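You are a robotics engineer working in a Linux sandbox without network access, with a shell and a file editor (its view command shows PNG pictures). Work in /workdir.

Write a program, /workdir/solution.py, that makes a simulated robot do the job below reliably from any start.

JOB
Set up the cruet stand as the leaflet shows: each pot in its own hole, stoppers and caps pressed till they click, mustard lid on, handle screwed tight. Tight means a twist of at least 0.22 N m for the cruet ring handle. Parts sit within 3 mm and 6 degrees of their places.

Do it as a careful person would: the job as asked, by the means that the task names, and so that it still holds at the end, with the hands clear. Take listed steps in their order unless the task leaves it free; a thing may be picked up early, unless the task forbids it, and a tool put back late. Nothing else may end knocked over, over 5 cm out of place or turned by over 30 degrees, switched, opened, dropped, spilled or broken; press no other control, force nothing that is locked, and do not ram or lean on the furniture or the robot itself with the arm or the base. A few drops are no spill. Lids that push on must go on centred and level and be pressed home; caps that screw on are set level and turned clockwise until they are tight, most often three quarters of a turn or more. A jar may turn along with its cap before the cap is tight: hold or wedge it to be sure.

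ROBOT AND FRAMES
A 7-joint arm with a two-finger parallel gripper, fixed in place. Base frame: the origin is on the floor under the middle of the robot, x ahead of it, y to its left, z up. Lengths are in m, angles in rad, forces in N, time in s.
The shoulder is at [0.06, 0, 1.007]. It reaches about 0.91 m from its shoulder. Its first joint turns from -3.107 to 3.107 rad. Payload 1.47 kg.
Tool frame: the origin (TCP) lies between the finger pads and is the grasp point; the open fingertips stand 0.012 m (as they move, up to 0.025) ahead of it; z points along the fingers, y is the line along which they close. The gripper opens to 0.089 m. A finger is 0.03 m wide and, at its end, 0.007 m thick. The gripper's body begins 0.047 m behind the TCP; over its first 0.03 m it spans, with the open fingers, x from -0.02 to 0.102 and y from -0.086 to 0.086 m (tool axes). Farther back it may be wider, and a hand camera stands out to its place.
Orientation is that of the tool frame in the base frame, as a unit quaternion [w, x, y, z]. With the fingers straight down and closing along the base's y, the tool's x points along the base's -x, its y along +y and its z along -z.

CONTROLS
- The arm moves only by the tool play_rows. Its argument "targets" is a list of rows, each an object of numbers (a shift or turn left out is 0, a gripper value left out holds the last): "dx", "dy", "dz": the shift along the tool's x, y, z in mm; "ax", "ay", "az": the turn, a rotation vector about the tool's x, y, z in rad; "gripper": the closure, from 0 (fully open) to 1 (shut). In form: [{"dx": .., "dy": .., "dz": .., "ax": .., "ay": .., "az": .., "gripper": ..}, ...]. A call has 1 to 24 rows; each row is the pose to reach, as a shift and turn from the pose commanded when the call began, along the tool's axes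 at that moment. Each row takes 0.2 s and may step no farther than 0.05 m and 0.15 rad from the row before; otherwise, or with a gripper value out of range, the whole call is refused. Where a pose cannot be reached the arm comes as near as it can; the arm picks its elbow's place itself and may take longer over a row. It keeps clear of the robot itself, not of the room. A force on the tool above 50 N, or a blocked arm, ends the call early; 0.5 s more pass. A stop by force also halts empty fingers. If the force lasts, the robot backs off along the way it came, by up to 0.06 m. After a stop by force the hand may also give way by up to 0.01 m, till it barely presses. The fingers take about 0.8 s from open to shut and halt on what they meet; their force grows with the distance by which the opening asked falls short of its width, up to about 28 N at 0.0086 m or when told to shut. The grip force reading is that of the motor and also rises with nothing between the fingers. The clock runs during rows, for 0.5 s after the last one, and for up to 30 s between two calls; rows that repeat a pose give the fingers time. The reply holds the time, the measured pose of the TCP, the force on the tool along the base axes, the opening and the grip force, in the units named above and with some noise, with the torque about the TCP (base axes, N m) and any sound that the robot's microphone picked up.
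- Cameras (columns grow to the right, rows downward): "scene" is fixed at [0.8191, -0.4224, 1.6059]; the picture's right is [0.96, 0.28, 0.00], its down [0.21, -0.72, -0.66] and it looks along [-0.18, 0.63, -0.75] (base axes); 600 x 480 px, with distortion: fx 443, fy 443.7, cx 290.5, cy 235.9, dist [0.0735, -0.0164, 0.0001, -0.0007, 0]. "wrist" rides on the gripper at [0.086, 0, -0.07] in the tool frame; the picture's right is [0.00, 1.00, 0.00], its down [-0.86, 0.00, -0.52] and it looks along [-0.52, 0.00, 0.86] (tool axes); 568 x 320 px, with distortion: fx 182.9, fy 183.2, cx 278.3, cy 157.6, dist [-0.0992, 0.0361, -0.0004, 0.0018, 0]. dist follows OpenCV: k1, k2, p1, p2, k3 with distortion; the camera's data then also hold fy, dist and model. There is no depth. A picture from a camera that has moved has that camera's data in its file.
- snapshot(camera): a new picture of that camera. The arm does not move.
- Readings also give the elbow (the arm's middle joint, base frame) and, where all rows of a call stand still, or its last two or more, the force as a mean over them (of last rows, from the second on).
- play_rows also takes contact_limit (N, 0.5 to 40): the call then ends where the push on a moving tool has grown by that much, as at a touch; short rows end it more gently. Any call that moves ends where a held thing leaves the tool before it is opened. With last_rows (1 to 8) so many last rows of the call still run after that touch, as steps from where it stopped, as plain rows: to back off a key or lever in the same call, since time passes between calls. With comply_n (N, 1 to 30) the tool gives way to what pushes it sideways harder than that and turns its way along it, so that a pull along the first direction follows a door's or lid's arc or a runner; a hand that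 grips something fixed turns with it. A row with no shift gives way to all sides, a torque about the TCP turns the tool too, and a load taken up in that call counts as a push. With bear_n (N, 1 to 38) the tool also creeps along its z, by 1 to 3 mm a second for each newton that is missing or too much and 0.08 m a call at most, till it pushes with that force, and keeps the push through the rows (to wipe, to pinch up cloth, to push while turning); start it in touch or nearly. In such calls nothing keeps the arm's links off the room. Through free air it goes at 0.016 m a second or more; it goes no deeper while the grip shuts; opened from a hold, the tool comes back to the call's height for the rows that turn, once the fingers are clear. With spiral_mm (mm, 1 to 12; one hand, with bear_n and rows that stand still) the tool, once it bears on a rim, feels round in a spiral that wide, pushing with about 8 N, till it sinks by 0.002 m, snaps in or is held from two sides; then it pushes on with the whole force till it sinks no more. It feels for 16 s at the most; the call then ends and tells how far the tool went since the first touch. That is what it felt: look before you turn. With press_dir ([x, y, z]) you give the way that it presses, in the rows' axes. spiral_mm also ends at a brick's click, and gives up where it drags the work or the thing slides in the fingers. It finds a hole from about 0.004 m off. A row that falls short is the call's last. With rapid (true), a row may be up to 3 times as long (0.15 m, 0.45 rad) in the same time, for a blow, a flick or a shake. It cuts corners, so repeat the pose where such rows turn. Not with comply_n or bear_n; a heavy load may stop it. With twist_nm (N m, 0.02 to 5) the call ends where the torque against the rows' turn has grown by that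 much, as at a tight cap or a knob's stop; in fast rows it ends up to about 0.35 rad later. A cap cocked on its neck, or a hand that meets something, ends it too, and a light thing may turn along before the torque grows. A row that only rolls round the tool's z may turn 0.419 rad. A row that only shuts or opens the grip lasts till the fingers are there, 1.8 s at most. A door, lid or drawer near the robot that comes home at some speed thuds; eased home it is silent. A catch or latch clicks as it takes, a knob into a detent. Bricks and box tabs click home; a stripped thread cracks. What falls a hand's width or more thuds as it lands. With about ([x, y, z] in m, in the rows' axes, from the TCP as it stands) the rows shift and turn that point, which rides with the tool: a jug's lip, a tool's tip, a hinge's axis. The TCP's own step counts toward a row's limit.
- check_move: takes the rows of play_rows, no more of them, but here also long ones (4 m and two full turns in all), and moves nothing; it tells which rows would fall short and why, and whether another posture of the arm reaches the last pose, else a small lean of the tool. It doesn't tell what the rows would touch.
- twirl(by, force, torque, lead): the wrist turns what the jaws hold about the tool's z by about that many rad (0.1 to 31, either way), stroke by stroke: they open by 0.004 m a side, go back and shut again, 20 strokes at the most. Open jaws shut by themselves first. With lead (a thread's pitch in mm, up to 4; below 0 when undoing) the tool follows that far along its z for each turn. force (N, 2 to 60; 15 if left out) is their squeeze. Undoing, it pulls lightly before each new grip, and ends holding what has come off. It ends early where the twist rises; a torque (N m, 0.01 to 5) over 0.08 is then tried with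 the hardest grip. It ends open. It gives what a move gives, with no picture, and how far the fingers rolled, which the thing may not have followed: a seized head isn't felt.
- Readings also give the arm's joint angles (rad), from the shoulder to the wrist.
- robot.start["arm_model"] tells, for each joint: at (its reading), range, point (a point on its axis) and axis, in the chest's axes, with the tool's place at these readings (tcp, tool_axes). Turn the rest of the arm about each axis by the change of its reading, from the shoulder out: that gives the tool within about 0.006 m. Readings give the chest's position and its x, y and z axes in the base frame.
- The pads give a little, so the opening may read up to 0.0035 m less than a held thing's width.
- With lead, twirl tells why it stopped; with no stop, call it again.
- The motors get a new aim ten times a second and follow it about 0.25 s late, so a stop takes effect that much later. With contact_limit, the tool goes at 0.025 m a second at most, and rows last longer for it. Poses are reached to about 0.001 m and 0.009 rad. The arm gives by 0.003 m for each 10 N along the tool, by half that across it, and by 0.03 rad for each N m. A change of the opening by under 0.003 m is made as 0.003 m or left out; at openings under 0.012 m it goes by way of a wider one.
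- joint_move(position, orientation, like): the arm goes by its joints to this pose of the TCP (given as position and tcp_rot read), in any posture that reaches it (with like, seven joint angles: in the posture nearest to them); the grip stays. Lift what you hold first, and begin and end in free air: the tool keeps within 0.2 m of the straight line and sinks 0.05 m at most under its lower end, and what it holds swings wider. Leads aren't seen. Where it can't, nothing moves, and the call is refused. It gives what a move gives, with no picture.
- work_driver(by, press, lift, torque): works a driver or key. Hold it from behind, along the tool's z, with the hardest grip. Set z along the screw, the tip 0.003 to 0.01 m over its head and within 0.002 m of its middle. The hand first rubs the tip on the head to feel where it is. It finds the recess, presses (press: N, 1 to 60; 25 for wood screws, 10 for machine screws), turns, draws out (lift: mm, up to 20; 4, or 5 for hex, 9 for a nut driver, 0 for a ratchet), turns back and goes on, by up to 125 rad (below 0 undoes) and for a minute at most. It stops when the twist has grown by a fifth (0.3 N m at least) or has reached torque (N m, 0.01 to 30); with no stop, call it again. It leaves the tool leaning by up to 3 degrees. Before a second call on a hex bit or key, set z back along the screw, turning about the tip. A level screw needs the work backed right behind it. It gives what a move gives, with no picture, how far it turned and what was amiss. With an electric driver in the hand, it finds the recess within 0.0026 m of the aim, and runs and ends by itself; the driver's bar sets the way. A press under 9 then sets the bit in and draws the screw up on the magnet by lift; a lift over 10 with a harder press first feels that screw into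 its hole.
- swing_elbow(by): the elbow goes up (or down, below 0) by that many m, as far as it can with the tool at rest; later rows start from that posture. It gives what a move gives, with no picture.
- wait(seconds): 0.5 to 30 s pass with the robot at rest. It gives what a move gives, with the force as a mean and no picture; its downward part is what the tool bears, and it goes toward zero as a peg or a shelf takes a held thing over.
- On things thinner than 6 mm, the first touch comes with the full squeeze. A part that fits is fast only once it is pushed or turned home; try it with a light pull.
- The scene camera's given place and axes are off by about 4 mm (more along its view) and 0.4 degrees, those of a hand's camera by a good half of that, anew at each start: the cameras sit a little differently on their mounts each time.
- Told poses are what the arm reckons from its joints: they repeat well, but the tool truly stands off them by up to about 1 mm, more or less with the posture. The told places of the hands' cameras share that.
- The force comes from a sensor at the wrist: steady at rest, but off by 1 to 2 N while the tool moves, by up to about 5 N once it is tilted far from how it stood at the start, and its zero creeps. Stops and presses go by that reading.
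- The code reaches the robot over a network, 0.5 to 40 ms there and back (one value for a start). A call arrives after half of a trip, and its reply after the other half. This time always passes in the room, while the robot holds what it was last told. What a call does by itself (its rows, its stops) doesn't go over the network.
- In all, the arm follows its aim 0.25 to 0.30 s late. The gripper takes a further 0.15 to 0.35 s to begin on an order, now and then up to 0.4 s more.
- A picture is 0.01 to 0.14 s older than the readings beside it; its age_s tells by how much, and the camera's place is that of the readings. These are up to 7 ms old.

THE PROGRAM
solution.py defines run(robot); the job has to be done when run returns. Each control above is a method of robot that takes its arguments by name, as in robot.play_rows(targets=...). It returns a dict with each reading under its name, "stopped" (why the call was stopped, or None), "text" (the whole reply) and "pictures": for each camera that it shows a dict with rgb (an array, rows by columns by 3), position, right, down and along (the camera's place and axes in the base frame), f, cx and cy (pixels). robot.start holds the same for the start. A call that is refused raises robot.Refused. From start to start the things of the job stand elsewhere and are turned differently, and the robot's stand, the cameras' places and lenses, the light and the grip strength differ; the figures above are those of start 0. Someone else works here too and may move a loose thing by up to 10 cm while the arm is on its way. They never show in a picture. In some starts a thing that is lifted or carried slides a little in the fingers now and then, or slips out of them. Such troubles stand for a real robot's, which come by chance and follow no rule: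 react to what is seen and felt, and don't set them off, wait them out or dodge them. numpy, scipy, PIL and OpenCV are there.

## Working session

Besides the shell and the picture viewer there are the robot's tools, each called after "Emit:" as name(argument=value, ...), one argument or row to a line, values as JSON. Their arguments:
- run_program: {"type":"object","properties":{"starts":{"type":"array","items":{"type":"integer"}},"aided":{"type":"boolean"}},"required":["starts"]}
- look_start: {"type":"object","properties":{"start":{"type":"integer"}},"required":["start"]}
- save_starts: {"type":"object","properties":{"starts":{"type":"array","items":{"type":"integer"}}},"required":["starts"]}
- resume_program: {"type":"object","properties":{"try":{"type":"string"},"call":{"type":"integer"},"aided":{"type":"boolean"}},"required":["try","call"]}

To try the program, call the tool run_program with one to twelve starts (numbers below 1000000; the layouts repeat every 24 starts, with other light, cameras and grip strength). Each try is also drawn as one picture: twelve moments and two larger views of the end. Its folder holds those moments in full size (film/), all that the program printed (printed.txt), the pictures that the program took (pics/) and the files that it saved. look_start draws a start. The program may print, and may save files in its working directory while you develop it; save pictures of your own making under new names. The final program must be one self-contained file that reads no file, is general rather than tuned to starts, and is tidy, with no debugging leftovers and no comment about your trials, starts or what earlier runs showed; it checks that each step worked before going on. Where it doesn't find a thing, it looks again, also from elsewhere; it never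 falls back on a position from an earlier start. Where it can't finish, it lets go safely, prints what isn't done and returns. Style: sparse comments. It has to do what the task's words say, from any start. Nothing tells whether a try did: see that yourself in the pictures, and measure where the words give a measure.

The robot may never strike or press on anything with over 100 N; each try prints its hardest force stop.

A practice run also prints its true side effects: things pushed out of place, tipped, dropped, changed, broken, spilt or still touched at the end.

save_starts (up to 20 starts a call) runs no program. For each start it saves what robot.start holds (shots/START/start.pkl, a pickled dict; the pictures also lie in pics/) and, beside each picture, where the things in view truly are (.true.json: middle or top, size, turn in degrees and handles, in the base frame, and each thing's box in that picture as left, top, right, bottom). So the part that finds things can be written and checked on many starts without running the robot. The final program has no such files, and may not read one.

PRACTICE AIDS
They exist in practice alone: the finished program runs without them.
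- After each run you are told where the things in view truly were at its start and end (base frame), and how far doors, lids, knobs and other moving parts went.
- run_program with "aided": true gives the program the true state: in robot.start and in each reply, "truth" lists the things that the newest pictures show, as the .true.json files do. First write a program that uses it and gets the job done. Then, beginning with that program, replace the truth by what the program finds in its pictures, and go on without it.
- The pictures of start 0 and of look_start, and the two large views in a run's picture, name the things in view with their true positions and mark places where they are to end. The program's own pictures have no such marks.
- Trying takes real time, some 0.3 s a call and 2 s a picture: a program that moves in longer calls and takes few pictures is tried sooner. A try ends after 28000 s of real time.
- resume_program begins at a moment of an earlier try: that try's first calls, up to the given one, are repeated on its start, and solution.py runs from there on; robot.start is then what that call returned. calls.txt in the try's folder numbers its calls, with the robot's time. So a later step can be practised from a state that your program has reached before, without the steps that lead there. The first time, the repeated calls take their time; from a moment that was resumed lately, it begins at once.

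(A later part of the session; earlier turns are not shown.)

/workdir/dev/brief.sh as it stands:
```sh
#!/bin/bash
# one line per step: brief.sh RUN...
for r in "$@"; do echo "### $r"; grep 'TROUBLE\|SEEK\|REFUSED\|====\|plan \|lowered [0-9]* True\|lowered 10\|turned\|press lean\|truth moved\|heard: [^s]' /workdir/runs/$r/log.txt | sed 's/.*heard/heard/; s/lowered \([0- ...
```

Emit:
run_program(
  starts=[279,285,287,282,277,265,273,283],
  aided=true,
)

```text
start 279: the program ran to its end; ended at 1155 s after 810 calls; force stops 0; side effects: none; picture: runs/024_start279/film.png
truly, at the start (base frame, m): cruet stand foot middle [0.481, 0.401, 0.789], turned -63.0 degrees; cruet spacer sleeve middle [0.734, 0.021, 0.753], turned -134.0 degrees; cruet gallery plate middle [0.726, 0.192, 0.77], turned 133.0 degrees; stoneware oil cruet middle [0.304, 0.706, 0.805], turned -105.0 degrees; stoneware vinegar cruet middle [0.369, 0.602, 0.805], turned 75.0 degrees; china salt pot middle [0.176, 0.672, 0.78], turned 95.0 degrees; china pepper pot middle [0.24, 0.505, 0.78], turned 177.0 degrees; stoneware mustard pot middle [0.655, 0.059, 0.775], turned -55.0 degrees; mustard pot lid middle [0.389, 0.195, 0.754], turned -85.0 degrees; cruet stopper middle [0.218, 0.438, 0.762], turned 137.0 degrees; cruet stopper middle [0.036, 0.654, 0.752], turned -142.0 degrees; shaker cap middle [0.132, 0.62, 0.757], turned 43.0 degrees; shaker cap middle [0.321, 0.526, 0.757], turned -51.0 degrees; cruet ring handle middle [0.502, 0.091, 0.755], turned 30.0 degrees; cruet pot board middle [0.247, 0.567, 0.751], turned -47.0 degrees
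truly, at the end (base frame, m): cruet stand foot middle [0.481, 0.401, 0.789], turned -63.0 degrees; cruet gallery plate middle [0.479, 0.4, 0.805], turned -63.0 degrees; stoneware oil cruet middle [0.48, 0.466, 0.819], turned -138.0 degrees; stoneware vinegar cruet middle [0.535, 0.363, 0.819], turned 102.0 degrees; china salt pot middle [0.418, 0.444, 0.794], turned -33.0 degrees; china pepper pot middle [0.478, 0.326, 0.794], turned 174.0 degrees; stoneware mustard pot middle [0.446, 0.383, 0.789], turned -135.0 degrees; mustard pot lid middle [0.445, 0.382, 0.823], turned 96.0 degrees; cruet stopper middle [0.535, 0.363, 0.879], turned -121.0 degrees; cruet stopper middle [0.48, 0.466, 0.879], turned 77.0 degrees; shaker cap middle [0.418, 0.444, 0.827], turned 174.0 degrees; shaker cap middle [0.478, 0.326, 0.827], turned 67.0 degrees; cruet ring handle middle [0.481, 0.401, 0.888], turned 149.0 degrees; cruet pot board middle [0.247, 0.567, 0.751], turned -47.0 degrees
Stopped because the handle is not where it was. Not done: the handle on the gallery.

start 285: the program ran to its end; ended at 1309 s after 873 calls; force stops 0; side effects: none; picture: runs/024_start285/film.png
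truly, at the start (base frame, m): cruet stand foot middle [0.406, 0.311, 0.789], turned 37.0 degrees; cruet spacer sleeve middle [0.536, -0.113, 0.753], turned -51.0 degrees; cruet gallery plate middle [0.648, 0.113, 0.77], turned -57.0 degrees; stoneware oil cruet middle [0.335, 0.617, 0.797], turned 137.0 degrees; stoneware vinegar cruet middle [0.042, 0.67, 0.763], turned -131.0 degrees; china salt pot middle [-0.017, 0.563, 0.757], turned 44.0 degrees; china pepper pot middle [0.249, 0.436, 0.78], turned 111.0 degrees; stoneware mustard pot middle [0.57, -0.024, 0.775], turned -127.0 degrees; mustard pot lid middle [0.521, 0.195, 0.762], turned -135.0 degrees; cruet stopper middle [0.357, 0.501, 0.762], turned -26.0 degrees; cruet stopper middle [0.076, 0.467, 0.762], turned 20.0 degrees; shaker cap middle [-0.017, 0.467, 0.754], turned -169.0 degrees; shaker cap middle [0.211, 0.4, 0.757], turned -132.0 degrees; cruet ring handle middle [0.57, 0.243, 0.756], turned -103.0 degrees; cruet gallery board middle [0.57, 0.088, 0.75], turned -44.0 degrees; cruet stand leaflet middle [0.74, 0.321, 0.873], turned -43.0 degrees
truly, at the end (base frame, m): cruet stand foot middle [0.404, 0.314, 0.789], turned 36.0 degrees; cruet gallery plate middle [0.405, 0.313, 0.805], turned 36.0 degrees; stoneware oil cruet middle [0.34, 0.306, 0.819], turned -155.0 degrees; stoneware vinegar cruet middle [0.433, 0.373, 0.819], turned 8.0 degrees; china salt pot middle [0.372, 0.246, 0.794], turned -75.0 degrees; china pepper pot middle [0.479, 0.325, 0.794], turned -67.0 degrees; stoneware mustard pot middle [0.428, 0.283, 0.789], turned -93.0 degrees; mustard pot lid middle [0.428, 0.283, 0.823], turned 98.0 degrees; cruet stopper middle [0.34, 0.306, 0.879], turned -62.0 degrees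; cruet stopper middle [0.433, 0.373, 0.879], turned 130.0 degrees; shaker cap middle [0.372, 0.246, 0.827], turned -111.0 degrees; shaker cap middle [0.479, 0.325, 0.827], turned -142.0 degrees; cruet ring handle middle [0.404, 0.314, 0.888], turned 174.0 degrees; cruet gallery board middle [0.57, 0.088, 0.75], turned -44.0 degrees
ABORT too many troubles

start 287: the program ran to its end; ended at 1126 s after 791 calls; force stops 0; side effects: none; picture: runs/024_start287/film.png
truly, at the start (base frame, m): cruet stand foot middle [0.559, 0.177, 0.789], turned -47.0 degrees; cruet spacer sleeve middle [0.703, -0.144, 0.762], turned 39.0 degrees; cruet gallery plate middle [0.822, -0.064, 0.766], turned 120.0 degrees; stoneware oil cruet middle [0.364, 0.589, 0.764], turned -45.0 degrees; stoneware vinegar cruet middle [0.45, 0.371, 0.805], turned -144.0 degrees; china salt pot middle [0.232, 0.456, 0.78], turned -72.0 degrees; china pepper pot middle [0.377, 0.308, 0.78], turned -96.0 degrees; stoneware mustard pot middle [0.749, -0.228, 0.771], turned 54.0 degrees; mustard pot lid middle [0.605, -0.065, 0.762], turned 100.0 degrees; cruet stopper middle [0.306, 0.301, 0.762], turned 20.0 degrees; cruet stopper middle [0.366, 0.129, 0.752], turned -134.0 degrees; shaker cap middle [0.277, 0.241, 0.757], turned 127.0 degrees; shaker cap middle [0.121, 0.375, 0.755], turned 165.0 degrees; cruet ring handle middle [0.453, 0.058, 0.749], turned -58.0 degrees; cruet pot board middle [0.299, 0.352, 0.751], turned -45.0 degrees
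truly, at the end (base frame, m): cruet stand foot middle [0.559, 0.176, 0.789], turned -47.0 degrees; cruet gallery plate middle [0.558, 0.175, 0.805], turned -46.0 degrees; stoneware oil cruet middle [0.541, 0.239, 0.819], turned -176.0 degrees; stoneware vinegar cruet middle [0.621, 0.156, 0.819], turned -100.0 degrees; china salt pot middle [0.487, 0.198, 0.794], turned -135.0 degrees; china pepper pot middle [0.58, 0.104, 0.794], turned 102.0 degrees; stoneware mustard pot middle [0.531, 0.15, 0.789], turned 123.0 degrees; mustard pot lid middle [0.531, 0.15, 0.823], turned -2.0 degrees; cruet stopper middle [0.621, 0.156, 0.879], turned 64.0 degrees; cruet stopper middle [0.541, 0.239, 0.879], turned 4.0 degrees; shaker cap middle [0.487, 0.198, 0.827], turned 153.0 degrees; shaker cap middle [0.58, 0.104, 0.827], turned -177.0 degrees; cruet ring handle middle [0.559, 0.176, 0.888], turned 134.0 degrees; cruet stand leaflet middle [0.879, 0.177, 0.873], turned -43.0 degrees; cruet gallery board middle [0.711, -0.046, 0.75], turned -45.0 degrees; cruet pot board middle [0.299, 0.352, 0.751], turned -45.0 degrees
ABORT too many troubles

start 282: the program ran to its end; ended at 1318 s after 905 calls; force stops 0; side effects: none; picture: runs/024_start282/film.png
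truly, at the start (base frame, m): cruet stand foot middle [0.498, 0.397, 0.789], turned -49.0 degrees; cruet spacer sleeve middle [0.606, 0.005, 0.762], turned 38.0 degrees; cruet gallery plate middle [0.68, 0.201, 0.771], turned -45.0 degrees; stoneware oil cruet middle [0.312, 0.779, 0.763], turned 134.0 degrees; stoneware vinegar cruet middle [0.425, 0.689, 0.763], turned -38.0 degrees; china salt pot middle [0.335, 0.506, 0.78], turned -148.0 degrees; china pepper pot middle [0.127, 0.52, 0.78], turned -139.0 degrees; stoneware mustard pot middle [0.665, -0.03, 0.771], turned 23.0 degrees; mustard pot lid middle [0.553, 0.144, 0.762], turned -40.0 degrees; cruet stopper middle [0.199, 0.485, 0.762], turned 43.0 degrees; cruet stopper middle [0.451, 0.538, 0.754], turned 126.0 degrees; shaker cap middle [0.194, 0.575, 0.757], turned 103.0 degrees; shaker cap middle [0.15, 0.665, 0.757], turned -125.0 degrees; cruet ring handle middle [0.478, 0.199, 0.754], turned 11.0 degrees; cruet pot board middle [0.233, 0.562, 0.751], turned -42.0 degrees
truly, at the end (base frame, m): cruet stand foot middle [0.498, 0.397, 0.789], turned -49.0 degrees; cruet gallery plate middle [0.497, 0.396, 0.805], turned -49.0 degrees; stoneware oil cruet middle [0.482, 0.46, 0.819], turned 176.0 degrees; stoneware vinegar cruet middle [0.558, 0.374, 0.819], turned 7.0 degrees; china salt pot middle [0.427, 0.424, 0.794], turned 179.0 degrees; china pepper pot middle [0.514, 0.324, 0.794], turned -135.0 degrees; stoneware mustard pot middle [0.469, 0.372, 0.789], turned -129.0 degrees; mustard pot lid middle [0.469, 0.371, 0.823], turned 20.0 degrees; cruet stopper middle [0.558, 0.374, 0.879], turned 59.0 degrees; cruet stopper middle [0.482, 0.46, 0.879], turned -7.0 degrees; shaker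 cap middle [0.427, 0.424, 0.827], turned -153.0 degrees; shaker cap middle [0.514, 0.324, 0.827], turned 30.0 degrees; cruet ring handle middle [0.498, 0.397, 0.888], turned 172.0 degrees; cruet gallery board middle [0.638, 0.159, 0.75], turned -45.0 degrees; cruet stand leaflet middle [0.834, 0.383, 0.873], turned -42.0 degrees; cruet pot board middle [0.233, 0.562, 0.751], turned -42.0 degrees
ABORT too many troubles

start 277: the program ran to its end; ended at 1341 s after 918 calls; force stops 0; side effects: none; picture: runs/024_start277/film.png
truly, at the start (base frame, m): cruet stand foot middle [0.494, 0.249, 0.789], turned -53.0 degrees; cruet spacer sleeve middle [0.766, -0.031, 0.762], turned 100.0 degrees; cruet gallery plate middle [0.681, 0.066, 0.771], turned -45.0 degrees; stoneware oil cruet middle [0.314, 0.564, 0.805], turned 46.0 degrees; stoneware vinegar cruet middle [0.376, 0.492, 0.805], turned -7.0 degrees; china salt pot middle [0.203, 0.328, 0.78], turned -59.0 degrees; china pepper pot middle [0.145, 0.368, 0.78], turned 79.0 degrees; stoneware mustard pot middle [0.605, -0.086, 0.775], turned -1.0 degrees; mustard pot lid middle [0.546, -0.034, 0.762], turned -45.0 degrees; cruet stopper middle [0.181, 0.473, 0.762], turned -50.0 degrees; cruet stopper middle [0.301, 0.281, 0.754], turned 46.0 degrees; shaker cap middle [0.146, 0.548, 0.757], turned -70.0 degrees; shaker cap middle [0.348, 0.328, 0.749], turned 21.0 degrees; cruet ring handle middle [0.438, 0.019, 0.754], turned -82.0 degrees; cruet pot board middle [0.234, 0.455, 0.751], turned -52.0 degrees
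truly, at the end (base frame, m): cruet stand foot middle [0.494, 0.249, 0.789], turned -53.0 degrees; cruet gallery plate middle [0.493, 0.248, 0.805], turned -54.0 degrees; stoneware oil cruet middle [0.483, 0.313, 0.819], turned 6.0 degrees; stoneware vinegar cruet middle [0.552, 0.22, 0.819], turned -46.0 degrees; china salt pot middle [0.425, 0.28, 0.794], turned -161.0 degrees; china pepper pot middle [0.505, 0.174, 0.794], turned 40.0 degrees; stoneware mustard pot middle [0.464, 0.226, 0.789], turned -80.0 degrees; mustard pot lid middle [0.464, 0.226, 0.823], turned 75.0 degrees; cruet stopper middle [0.552, 0.22, 0.879], turned 26.0 degrees; cruet stopper middle [0.483, 0.313, 0.879], turned 151.0 degrees; shaker cap middle [0.425, 0.28, 0.827], turned -50.0 degrees; shaker cap middle [0.505, 0.174, 0.827], turned -74.0 degrees; cruet ring handle middle [0.494, 0.249, 0.883], turned 136.0 degrees; cruet gallery board middle [0.64, 0.025, 0.75], turned -45.0 degrees; cruet stand leaflet middle [0.823, 0.225, 0.873], turned -41.0 degrees
The cruet stand is set up.

start 265: the program ran to its end; ended at 999 s after 731 calls; force stops 0; side effects: none; picture: runs/024_start265/film.png
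truly, at the start (base frame, m): cruet stand foot middle [0.472, 0.249, 0.789], turned -43.0 degrees; cruet spacer sleeve middle [0.745, -0.052, 0.762], turned -159.0 degrees; cruet gallery plate middle [0.681, 0.066, 0.771], turned -45.0 degrees; stoneware oil cruet middle [0.291, 0.448, 0.805], turned -33.0 degrees; stoneware vinegar cruet middle [0.445, 0.486, 0.797], turned 142.0 degrees; china salt pot middle [0.298, 0.351, 0.78], turned 80.0 degrees; china pepper pot middle [0.111, 0.352, 0.78], turned -178.0 degrees; stoneware mustard pot middle [0.591, -0.089, 0.775], turned -161.0 degrees; mustard pot lid middle [0.509, -0.054, 0.759], turned 133.0 degrees; cruet stopper middle [0.187, 0.407, 0.762], turned 153.0 degrees; cruet stopper middle [0.223, 0.299, 0.762], turned -176.0 degrees; shaker cap middle [0.396, 0.406, 0.757], turned -166.0 degrees; shaker cap middle [0.142, 0.473, 0.757], turned 174.0 degrees; cruet ring handle middle [0.355, 0.133, 0.749], turned 153.0 degrees; cruet pot board middle [0.223, 0.43, 0.751], turned -52.0 degrees; cruet stand leaflet middle [0.815, 0.239, 0.873], turned -48.0 degrees
truly, at the end (base frame, m): cruet stand foot middle [0.472, 0.249, 0.789], turned -43.0 degrees; cruet gallery plate middle [0.471, 0.248, 0.805], turned -43.0 degrees; stoneware oil cruet middle [0.45, 0.31, 0.819], turned -31.0 degrees; stoneware vinegar cruet middle [0.534, 0.232, 0.819], turned 7.0 degrees; china salt pot middle [0.398, 0.268, 0.794], turned -8.0 degrees; china pepper pot middle [0.495, 0.178, 0.794], turned -101.0 degrees; stoneware mustard pot middle [0.446, 0.222, 0.789], turned 36.0 degrees; mustard pot lid middle [0.446, 0.222, 0.823], turned 146.0 degrees; cruet stopper middle [0.534, 0.232, 0.879], turned 34.0 degrees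; cruet stopper middle [0.45, 0.31, 0.879], turned 170.0 degrees; shaker cap middle [0.398, 0.268, 0.827], turned 142.0 degrees; shaker cap middle [0.495, 0.178, 0.827], turned -166.0 degrees; cruet ring handle middle [0.472, 0.249, 0.888], turned 114.0 degrees; cruet pot board middle [0.223, 0.43, 0.751], turned -52.0 degrees; cruet gallery board middle [0.64, 0.025, 0.75], turned -45.0 degrees; cruet stand leaflet middle [0.815, 0.239, 0.873], turned -48.0 degrees
ABORT too many troubles

start 273: the program ran to its end; ended at 1079 s after 755 calls; force stops 0; side effects: none; picture: runs/024_start273/film.png
truly, at the start (base frame, m): cruet stand foot middle [0.536, 0.376, 0.789], turned -41.0 degrees; cruet spacer sleeve middle [0.69, 0.031, 0.762], turned 0.0 degrees; cruet gallery plate middle [0.723, 0.173, 0.771], turned -44.0 degrees; stoneware oil cruet middle [0.364, 0.636, 0.805], turned 62.0 degrees; stoneware vinegar cruet middle [0.162, 0.737, 0.763], turned -136.0 degrees; china salt pot middle [0.212, 0.4, 0.78], turned 131.0 degrees; china pepper pot middle [0.294, 0.479, 0.78], turned -168.0 degrees; stoneware mustard pot middle [0.812, 0.049, 0.771], turned -172.0 degrees; mustard pot lid middle [0.409, 0.207, 0.754], turned -110.0 degrees; cruet stopper middle [0.48, 0.538, 0.754], turned 159.0 degrees; cruet stopper middle [0.105, 0.553, 0.762], turned -171.0 degrees; shaker cap middle [0.195, 0.464, 0.757], turned -39.0 degrees; shaker cap middle [0.145, 0.491, 0.757], turned -105.0 degrees; cruet ring handle middle [0.486, 0.125, 0.754], turned 42.0 degrees; cruet pot board middle [0.272, 0.534, 0.751], turned -45.0 degrees
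truly, at the end (base frame, m): cruet stand foot middle [0.534, 0.374, 0.789], turned -41.0 degrees; cruet gallery plate middle [0.533, 0.372, 0.805], turned -41.0 degrees; stoneware oil cruet middle [0.51, 0.433, 0.819], turned 66.0 degrees; stoneware vinegar cruet middle [0.598, 0.358, 0.819], turned 108.0 degrees; china salt pot middle [0.461, 0.389, 0.794], turned 123.0 degrees; china pepper pot middle [0.561, 0.303, 0.794], turned 5.0 degrees; stoneware mustard pot middle [0.51, 0.344, 0.789], turned -108.0 degrees; mustard pot lid middle [0.51, 0.345, 0.823], turned 178.0 degrees; cruet stopper middle [0.51, 0.433, 0.879], turned -62.0 degrees; cruet stopper middle [0.598, 0.358, 0.879], turned -108.0 degrees; shaker cap middle [0.561, 0.303, 0.827], turned 25.0 degrees; shaker cap middle [0.461, 0.389, 0.827], turned 139.0 degrees; cruet ring handle middle [0.534, 0.374, 0.888], turned 138.0 degrees; cruet gallery board middle [0.682, 0.131, 0.75], turned -44.0 degrees
Stopped because the handle is not where it was. Not done: the handle on the gallery.

start 283: the program ran to its end; ended at 1564 s after 1033 calls; force stops 0; side effects: none; picture: runs/024_start283/film.png
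truly, at the start (base frame, m): cruet stand foot middle [0.598, 0.312, 0.789], turned -48.0 degrees; cruet spacer sleeve middle [0.783, -0.097, 0.762], turned 67.0 degrees; cruet gallery plate middle [0.811, 0.064, 0.771], turned -49.0 degrees; stoneware oil cruet middle [0.392, 0.58, 0.805], turned -78.0 degrees; stoneware vinegar cruet middle [0.544, 0.59, 0.763], turned -41.0 degrees; china salt pot middle [0.526, 0.414, 0.768], turned -130.0 degrees; china pepper pot middle [0.355, 0.288, 0.78], turned -108.0 degrees; stoneware mustard pot middle [0.739, -0.026, 0.775], turned -49.0 degrees; mustard pot lid middle [0.628, 0.096, 0.759], turned -41.0 degrees; cruet stopper middle [0.31, 0.533, 0.762], turned -54.0 degrees; cruet stopper middle [0.258, 0.585, 0.754], turned 150.0 degrees; shaker cap middle [0.185, 0.433, 0.757], turned -134.0 degrees; shaker cap middle [0.421, 0.415, 0.757], turned 99.0 degrees; cruet ring handle middle [0.583, 0.015, 0.754], turned 2.0 degrees; cruet pot board middle [0.343, 0.463, 0.751], turned -45.0 degrees
truly, at the end (base frame, m): cruet stand foot middle [0.59, 0.307, 0.789], turned -51.0 degrees; cruet gallery plate middle [0.589, 0.306, 0.805], turned -51.0 degrees; stoneware oil cruet middle [0.577, 0.372, 0.819], turned -176.0 degrees; stoneware vinegar cruet middle [0.65, 0.282, 0.819], turned -46.0 degrees; china salt pot middle [0.52, 0.335, 0.794], turned 43.0 degrees; china pepper pot middle [0.604, 0.233, 0.794], turned -84.0 degrees; stoneware mustard pot middle [0.56, 0.282, 0.789], turned -129.0 degrees; mustard pot lid middle [0.559, 0.283, 0.823], turned 32.0 degrees; cruet stopper middle [0.65, 0.282, 0.879], turned 12.0 degrees; cruet stopper middle [0.577, 0.372, 0.879], turned 20.0 degrees; shaker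 cap middle [0.52, 0.335, 0.827], turned -37.0 degrees; shaker cap middle [0.604, 0.233, 0.827], turned -143.0 degrees; cruet ring handle middle [0.59, 0.307, 0.883], turned 3.0 degrees
ABORT too many troubles
```

```bash
cd /workdir/dev; tail -3 ../nets/n7.log; W=1100 ./brief.sh $(ls ../runs | grep ^024)
```

```text
15000 loss 0.5429 edge 0.3527 2189s
15500 loss 0.4966 edge 0.3442 2246s
16000 loss 0.5266 edge 0.3479 2302s
### 024_start265
 sleeve: | L10F [ 0.76 -0.515 -0.33 ] |SEEK lid gallery: | L10F [ 0.208 -0.519 -0.666] mustard: pepper: |SEEK lid |SEEK lid |SEEK lid salt: lid: cap: cap: vinegar: oil: stopper: stopper: handle: | p 7.9 best 7.2 staged | p 4.9 best 4.9  |TROUBLE the handle is not where it was  |SEEK handle |TROUBLE the handle is nowhere to be seen  |SEEK handle |TROUBLE the handle is nowhere to be seen  |TROUBLE the handle is not where it was  |TROUBLE the handle is not where it was  |TROUBLE the handle is not where it was  |SEEK handle

### 024_start273
 sleeve: | L10F [ 1.056 0.87 54.541] | L5T [-1.644 1.87 -1.459] gallery: | L10F [-0.504 -0.246 25.367] | L5T [-2.604 -1.946 -0.233] mustard: pepper: salt: lid: |SEEK lid cap: cap: vinegar: | p inf best 4.6 staged oil: stopper: stopper: handle: | p 4.1 best 4.1  |TROUBLE the handle is not where it was  |SEEK handle |TROUBLE the handle is nowhere to be seen  |TROUBLE the handle is not where it was  |TROUBLE the handle is not where it was  |SEEK handle |TROUBLE the handle is nowhere to be seen  |TROUBLE the handle is not where it was  |SEEK handle |TROUBLE the handle is nowhere to be seen  |TROUBLE the handle is not where it was 

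### 024_start277
 sleeve: gallery: mustard: pepper: salt: lid: | L10F [2.899 2.299 5.803] | L5T [ 1.299 0.699 -0.997] cap: cap: vinegar: oil: stopper: stopper: | p inf best 15.5 staged | p 9.6 best 8.2 staged | press handle: | p 5.9 best 5.9  |SEEK handle |TROUBLE the handle is nowhere to be seen  |SEEK handle |TROUBLE the handle is nowhere to be seen  | turned 4.05 |SEEK handle |TROUBLE the handle is nowhere to be seen  |SEEK handle |TROUBLE the handle is nowhere to be seen  |SEEK handle |TROUBLE the handle is nowhere to be seen 

### 024_start279
 sleeve: | p 4.2 best 4.2  gallery: mustard: | L10F [1.014 0.385 0.22 ] pepper: salt: lid: cap: cap: |SEEK cap vinegar: oil: stopper: | press stopper: | p 9.7 best 7.7 staged | press handle: | p 5.0 best 5.0  |TROUBLE the handle is not where it was  |SEEK handle |TROUBLE the handle is nowhere to be seen  |TROUBLE the handle is not where it was  |SEEK handle |TROUBLE the handle is nowhere to be seen  |TROUBLE the handle is not where it was  |TROUBLE the handle is not where it was  |SEEK handle |TROUBLE the handle is nowhere to be seen  |TROUBLE the handle is not where it was 

### 024_start282
 sleeve: gallery: mustard: pepper: salt: lid: cap: cap: vinegar: | p inf best 9.6 staged | p 7.3 best 7.3  |TROUBLE there is no place to look from  oil: | p inf best 4.9 staged stopper: stopper: | p inf best 15.5 staged | p 9.9 best 8.3 staged | REFUSED joint_move it found no way there; nothing moved handle: | p 4.2 best 4.2  |SEEK handle |TROUBLE the handle is nowhere to be seen  |SEEK handle |TROUBLE the handle is nowhere to be seen  |SEEK handle |TROUBLE the handle is nowhere to be seen  |SEEK handle |TROUBLE the handle is nowhere to be seen  |TROUBLE the handle is not where it was  |SEEK handle |TROUBLE the handle is nowhere to be seen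  |SEEK handle

### 024_start283
 sleeve: | L10F [ 0.245 1.256 50.978] | L5T [-8.455 0.456 -2.622] gallery: | L10F [-0.803 -0.029 -0.48 ] mustard: pepper: salt: | p inf best 3.1 staged lid: cap: cap: vinegar: | p inf best 3.8 staged | REFUSED joint_move it found no way there; nothing moved |SEEK gallery oil: stopper: stopper: | L10F [1.275 0.339 9.474] | L5T [3.275 0.839 9.574] | L5T [5.875 1.639 9.574] | L10F [1.634 2.641 7.571] | L5T [2.334 5.541 1.871] handle: | p 7.0 best 7.0  | turned 3.86 |SEEK handle |TROUBLE the handle is nowhere to be seen  |SEEK handle |TROUBLE the handle is nowhere to be seen  |SEEK handle |TROUBLE the handle is nowhere to be seen  |SEEK handle |TROUBLE the handle is nowhere to be seen  |SEEK handle |TROUBLE the handle is nowhere to be seen  |SEEK handle |TROUBLE the handle is nowhere to be seen 

### 024_start285
 sleeve: | p 4.1 best 4.1  |TROUBLE the sleeve slipped out  | p 4.4 best 4.4  |TROUBLE the sleeve is not where it was  | p 5.1 best 5.1  |TROUBLE the sleeve is not where it was  | p 5.1 best 5.1  |TROUBLE the sleeve is not where it was  | p 4.2 best 4.2  | L10F [ 0.56 -0.909 -1.222] gallery: mustard: pepper: |TROUBLE the pepper slipped out  | L10F [-0.424 -0.148 -0.511] salt: | p 4.5 best 4.5  lid: cap: cap: | L10F [1.385 0.574 0.435] vinegar: oil: stopper: stopper: | press handle: | p 9.9 best 8.0 staged | p 5.4 best 5.4  | L10F [-0.171 0.295 16.913] | L5T [-1.571 0.295 3.613] |SEEK handle |TROUBLE the handle is nowhere to be seen  |SEEK handle |TROUBLE the handle is nowhere to be seen  |SEEK handle |TROUBLE the handle is nowhere to be seen  |SEEK handle |TROUBLE the handle is nowhere to be seen 

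### 024_start287
 sleeve: gallery: |SEEK foot |SEEK foot |SEEK foot | L10F [-0.127 -0.37 5.187] mustard: pepper: salt: lid: cap: cap: vinegar: oil: |SEEK gallery | L10F [-0.036 0.305 34.188] | L5T [-4.736 2.805 2.488] stopper: stopper: | p 10.5 best 8.5 staged handle: | p 5.3 best 5.3  | L10F [-0.059 -0.571 7.611] | L5T [ 0.941 -0.371 8.011] | L5T [-1.959 -0.571 7.111] |TROUBLE the handle is not where it was  |TROUBLE the handle is not where it was  |SEEK handle |TROUBLE the handle is nowhere to be seen  |SEEK handle |TROUBLE the handle is nowhere to be seen  |TROUBLE the handle is not where it was  |TROUBLE the handle is not where it was  |TROUBLE the handle is not where it was 
```

```bash
cd /workdir/runs; for s in 279 277 283; do echo "## $s"; awk '/===== the handle/{f=1} f' 024_start$s/log.txt | grep -v '^    \. [0-9]* [0-9.]* ' | cut -c1-150 | head -60; done
```

```text
## 279
========= the handle on the gallery
    . 558 picture #124
    . 560 picture #125
  examine handle 0.76 lead 0.53 [0.75 0.74] ERR [-0.6 -0.8 -0.4] tilt 98/98
  off seat [ -12.741 -259.246  -57.146] tilt 98
  plan handle direct 5.0 best 5.0 
  grasp lean -30 tilt 68 hold [13.5   -0.    56.174] opening 32 away [-0.2 -0.1  1. ] j7 -2.9
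    . 564 picture #126
  confirm 0.69 shift 0.5
  confirmed ERR [-1.  -0.4 -0.2] tilt 98/98
  hold [13.54   0.    56.142] lean -30.0
  in hand firm 0.14 [-0. -0. -0.] 0.0 slid 0.14 [-0.3 -0.   0.1] 0.0 prior ERR [-1.  -0.1 -0.3] tilt 97/98
    . 571 picture #127
  insert lean -30 tilt 30 hold [13.54   0.    56.142] opening 33 away [-0.3 -0.4  0.9] j7 2.4
  in hand firm 0.06 [-0.2 -0.  -0.5] 0.1 slid 0.07 [-0.7  0.  -1.2] 0.0 prior ERR [0.4 0.7 0.3] tilt 0/0
    . 575 picture #128
  stand gallery 0.88 shift 1.0
  in hand firm 0.04 [0. 0. 0.] 0.0 slid 0.04 [0. 0. 0.] 0.0 prior ERR [-0.   0.7  0.5] tilt 0/0
    . 577 picture #129
  stand gallery 0.83 shift 0.9
  hold [13.54   0.    56.142] lean -30.0
  lowered 5 False left [ 0.855 -0.296  5.617] [ 0.6  0.1 -0.7]
    . 586 picture #130
    . 589 picture #131
    . 593 picture #132
  examine handle 0.54 lead 0.15 [0.48 0.37] ERR [-0.8 -2.1 -5.3] tilt 0/0
  stand gallery 0.85 shift 0.9
  off seat [ 0.703 -2.011  0.266] tilt 0
  grasp lean 0 tilt 0 hold [ -0.  -0. 110.] opening 40 away [0. 0. 1.] j7 1.3
    . 597 picture #133
  confirm 0.20 shift 6.2
TROUBLE the handle is not where it was 
    . 599 picture #134
    . 601 picture #135
    . 603 picture #136
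SEEK handle
    . 605 picture #137
    . 608 picture #138
    . 610 picture #139
  find handle []
    . 612 picture #140
    . 614 picture #141
    . 616 picture #142
    . 618 picture #143
    . 620 picture #144
    . 622 picture #145
    . 625 picture #146
    . 628 picture #147
  find handle []
    . 631 picture #148
    . 633 picture #149
    . 635 picture #150
    . 637 picture #151
    . 639 picture #152
    . 641 picture #153
    . 644 picture #154
    . 647 picture #155
  find handle []
TROUBLE the handle is nowhere to be seen 
    . 650 picture #156
## 277
========= the handle on the gallery
    . 533 picture #120
    . 535 picture #121
  examine handle 0.79 lead 0.64 [0.78 0.76] ERR [-0.4  0.5 -1.1] tilt 100/100
  off seat [   5.116 -221.771  -56.341] tilt 100
  plan handle direct 5.9 best 5.9 
  grasp lean -50 tilt 51 hold [33.068 -0.    55.289] opening 32 away [ 0.  -0.2  1. ] j7 -1.8
    . 540 picture #122
  confirm 0.75 shift 1.0
  confirmed ERR [ 0.   0.7 -1.1] tilt 100/100
  hold [33.174  0.    55.212] lean -50.4
  in hand firm 0.52 [0.3 0.1 0.2] 0.1 slid 0.52 [ 0.7  0.1 -0.6] 0.0 prior ERR [1.7 0.7 0. ] tilt 100/100
    . 548 picture #123
  insert lean -50 tilt 50 hold [33.174  0.    55.212] opening 33 away [-0.3 -0.7  0.6] j7 0.9
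  in hand firm 0.11 [-0. -0. -0.] 0.0 slid 0.11 [ 0. -0.  0.] 0.0 prior ERR [ 0.4  1.  -0.8] tilt 0/0
    . 553 picture #124
  stand gallery 0.84 shift 1.3
  in hand firm 0.06 [0. 0. 0.] 0.0 slid 0.06 [0. 0. 0.] 0.0 prior ERR [ 0.1  1.1 -1.2] tilt 0/0
    . 557 picture #125
  stand gallery 0.85 shift 0.6
  hold [33.174  0.    55.212] lean -50.4
  lowered 5 False left [0.552 0.513 4.916] [-0.6 -0.3  2. ]
    . 566 picture #126
    . 569 picture #127
    . 572 picture #128
SEEK handle
    . 574 picture #129
    . 576 picture #130
    . 578 picture #131
  find handle []
    . 581 picture #132
    . 583 picture #133
    . 585 picture #134
    . 587 picture #135
    . 589 picture #136
    . 591 picture #137
    . 594 picture #138
    . 597 picture #139
  find handle []
    . 600 picture #140
    . 602 picture #141
    . 604 picture #142
    . 606 picture #143
    . 608 picture #144
    . 610 picture #145
    . 613 picture #146
    . 616 picture #147
  find handle []
TROUBLE the handle is nowhere to be seen 
    . 618 picture #148
    . 621 picture #149
    . 625 picture #150
SEEK handle
    . 627 picture #151
    . 629 picture #152
    . 632 picture #153
  find handle []
    . 634 picture #154
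    . 636 picture #155
    . 638 picture #156
## 283
========= the handle on the gallery
    . 591 picture #135
    . 593 picture #136
  examine handle 0.77 lead 0.54 [0.79 0.73] ERR [ 0.1 -1.7  0. ] tilt 89/90
  off seat [  -8.599 -232.812  -66.915] tilt 89
  plan handle direct 7.0 best 7.0 
  grasp lean -30 tilt 60 hold [19.  -0.  71.7] opening 32 away [-0.3 -0.   1. ] j7 -2.8
    . 597 picture #137
  confirm 0.66 shift 2.3
  confirmed ERR [ 0.  -1.   0.4] tilt 89/90
  hold [18.902  0.    72.272] lean -30.2
  in hand firm 0.40 [0. 0. 0.] 0.0 slid 0.41 [-3.6 -0.   2.2] 0.0 prior ERR [-0.2 -1.3  1. ] tilt 89/90
    . 605 picture #138
  insert lean -30 tilt 30 hold [18.902  0.    72.272] opening 33 away [-0.2  0.5  0.9] j7 -1.1
  in hand firm 0.11 [ 0. -0.  0.] 0.0 slid 0.10 [ 0.5 -0.   0.8] 0.0 prior ERR [ 0.1 -1.   1.1] tilt 0/1
    . 609 picture #139
  stand gallery 0.75 shift 2.4
  in hand firm 0.13 [0.1 0.  0.2] 0.0 slid 0.11 [ 0.8 -0.   1.3] 0.0 prior ERR [ 0.1 -0.8  1.2] tilt 0/0
    . 613 picture #140
  stand gallery 0.82 shift 2.4
  hold [18.902  0.    72.272] lean -30.2
  lowered 5 False left [-0.666  0.583  5.851] [-0.5  0.5  1.1]
    . 622 picture #141
    . 624 picture #142
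  examine handle 0.40 lead 0.18 [0.17 0.38] ERR [-3.   1.4 -5.1] tilt 0/0
    . 626 picture #143
  examine handle 0.43 lead 0.20 [0.31 0.31] ERR [-0.5  0.6 -5.3] tilt 0/0
    . 628 picture #144
  examine handle 0.47 lead 0.15 [0.27 0.48] ERR [ 0.6 -0.9 -5.4] tilt 0/0
    . 632 picture #145
    . 635 picture #146
  examine handle 0.49 lead 0.18 [0.49 0.27] ERR [ 0.2 -1.6 -5.3] tilt 0/0
    . 637 picture #147
  examine handle 0.48 lead 0.20 [0.49 0.3 ] ERR [ 0.5 -0.9 -5.3] tilt 0/0
  stand gallery 0.86 shift 1.7
  off seat [1.273 0.048 0.252] tilt 0
  grasp lean 0 tilt 0 hold [ -0.06   0.03 110.  ] opening 40 away [0. 0. 1.] j7 0.1
    . 640 picture #148
  confirm 0.44 shift 3.3
  confirmed ERR [-2.5 -2.1 -5.2] tilt 0/0
  twist 0.17
  twist 0.21
  twist 0.35
  twist 0.34
  twist 0.44
  twist 0.56
  turned 3.86
    . 717 picture #149
    . 719 picture #150
SEEK handle
    . 721 picture #151
    . 723 picture #152
    . 726 picture #153
  find handle []
    . 729 picture #154
    . 731 picture #155
    . 733 picture #156
    . 735 picture #157
    . 737 picture #158
    . 739 picture #159
```

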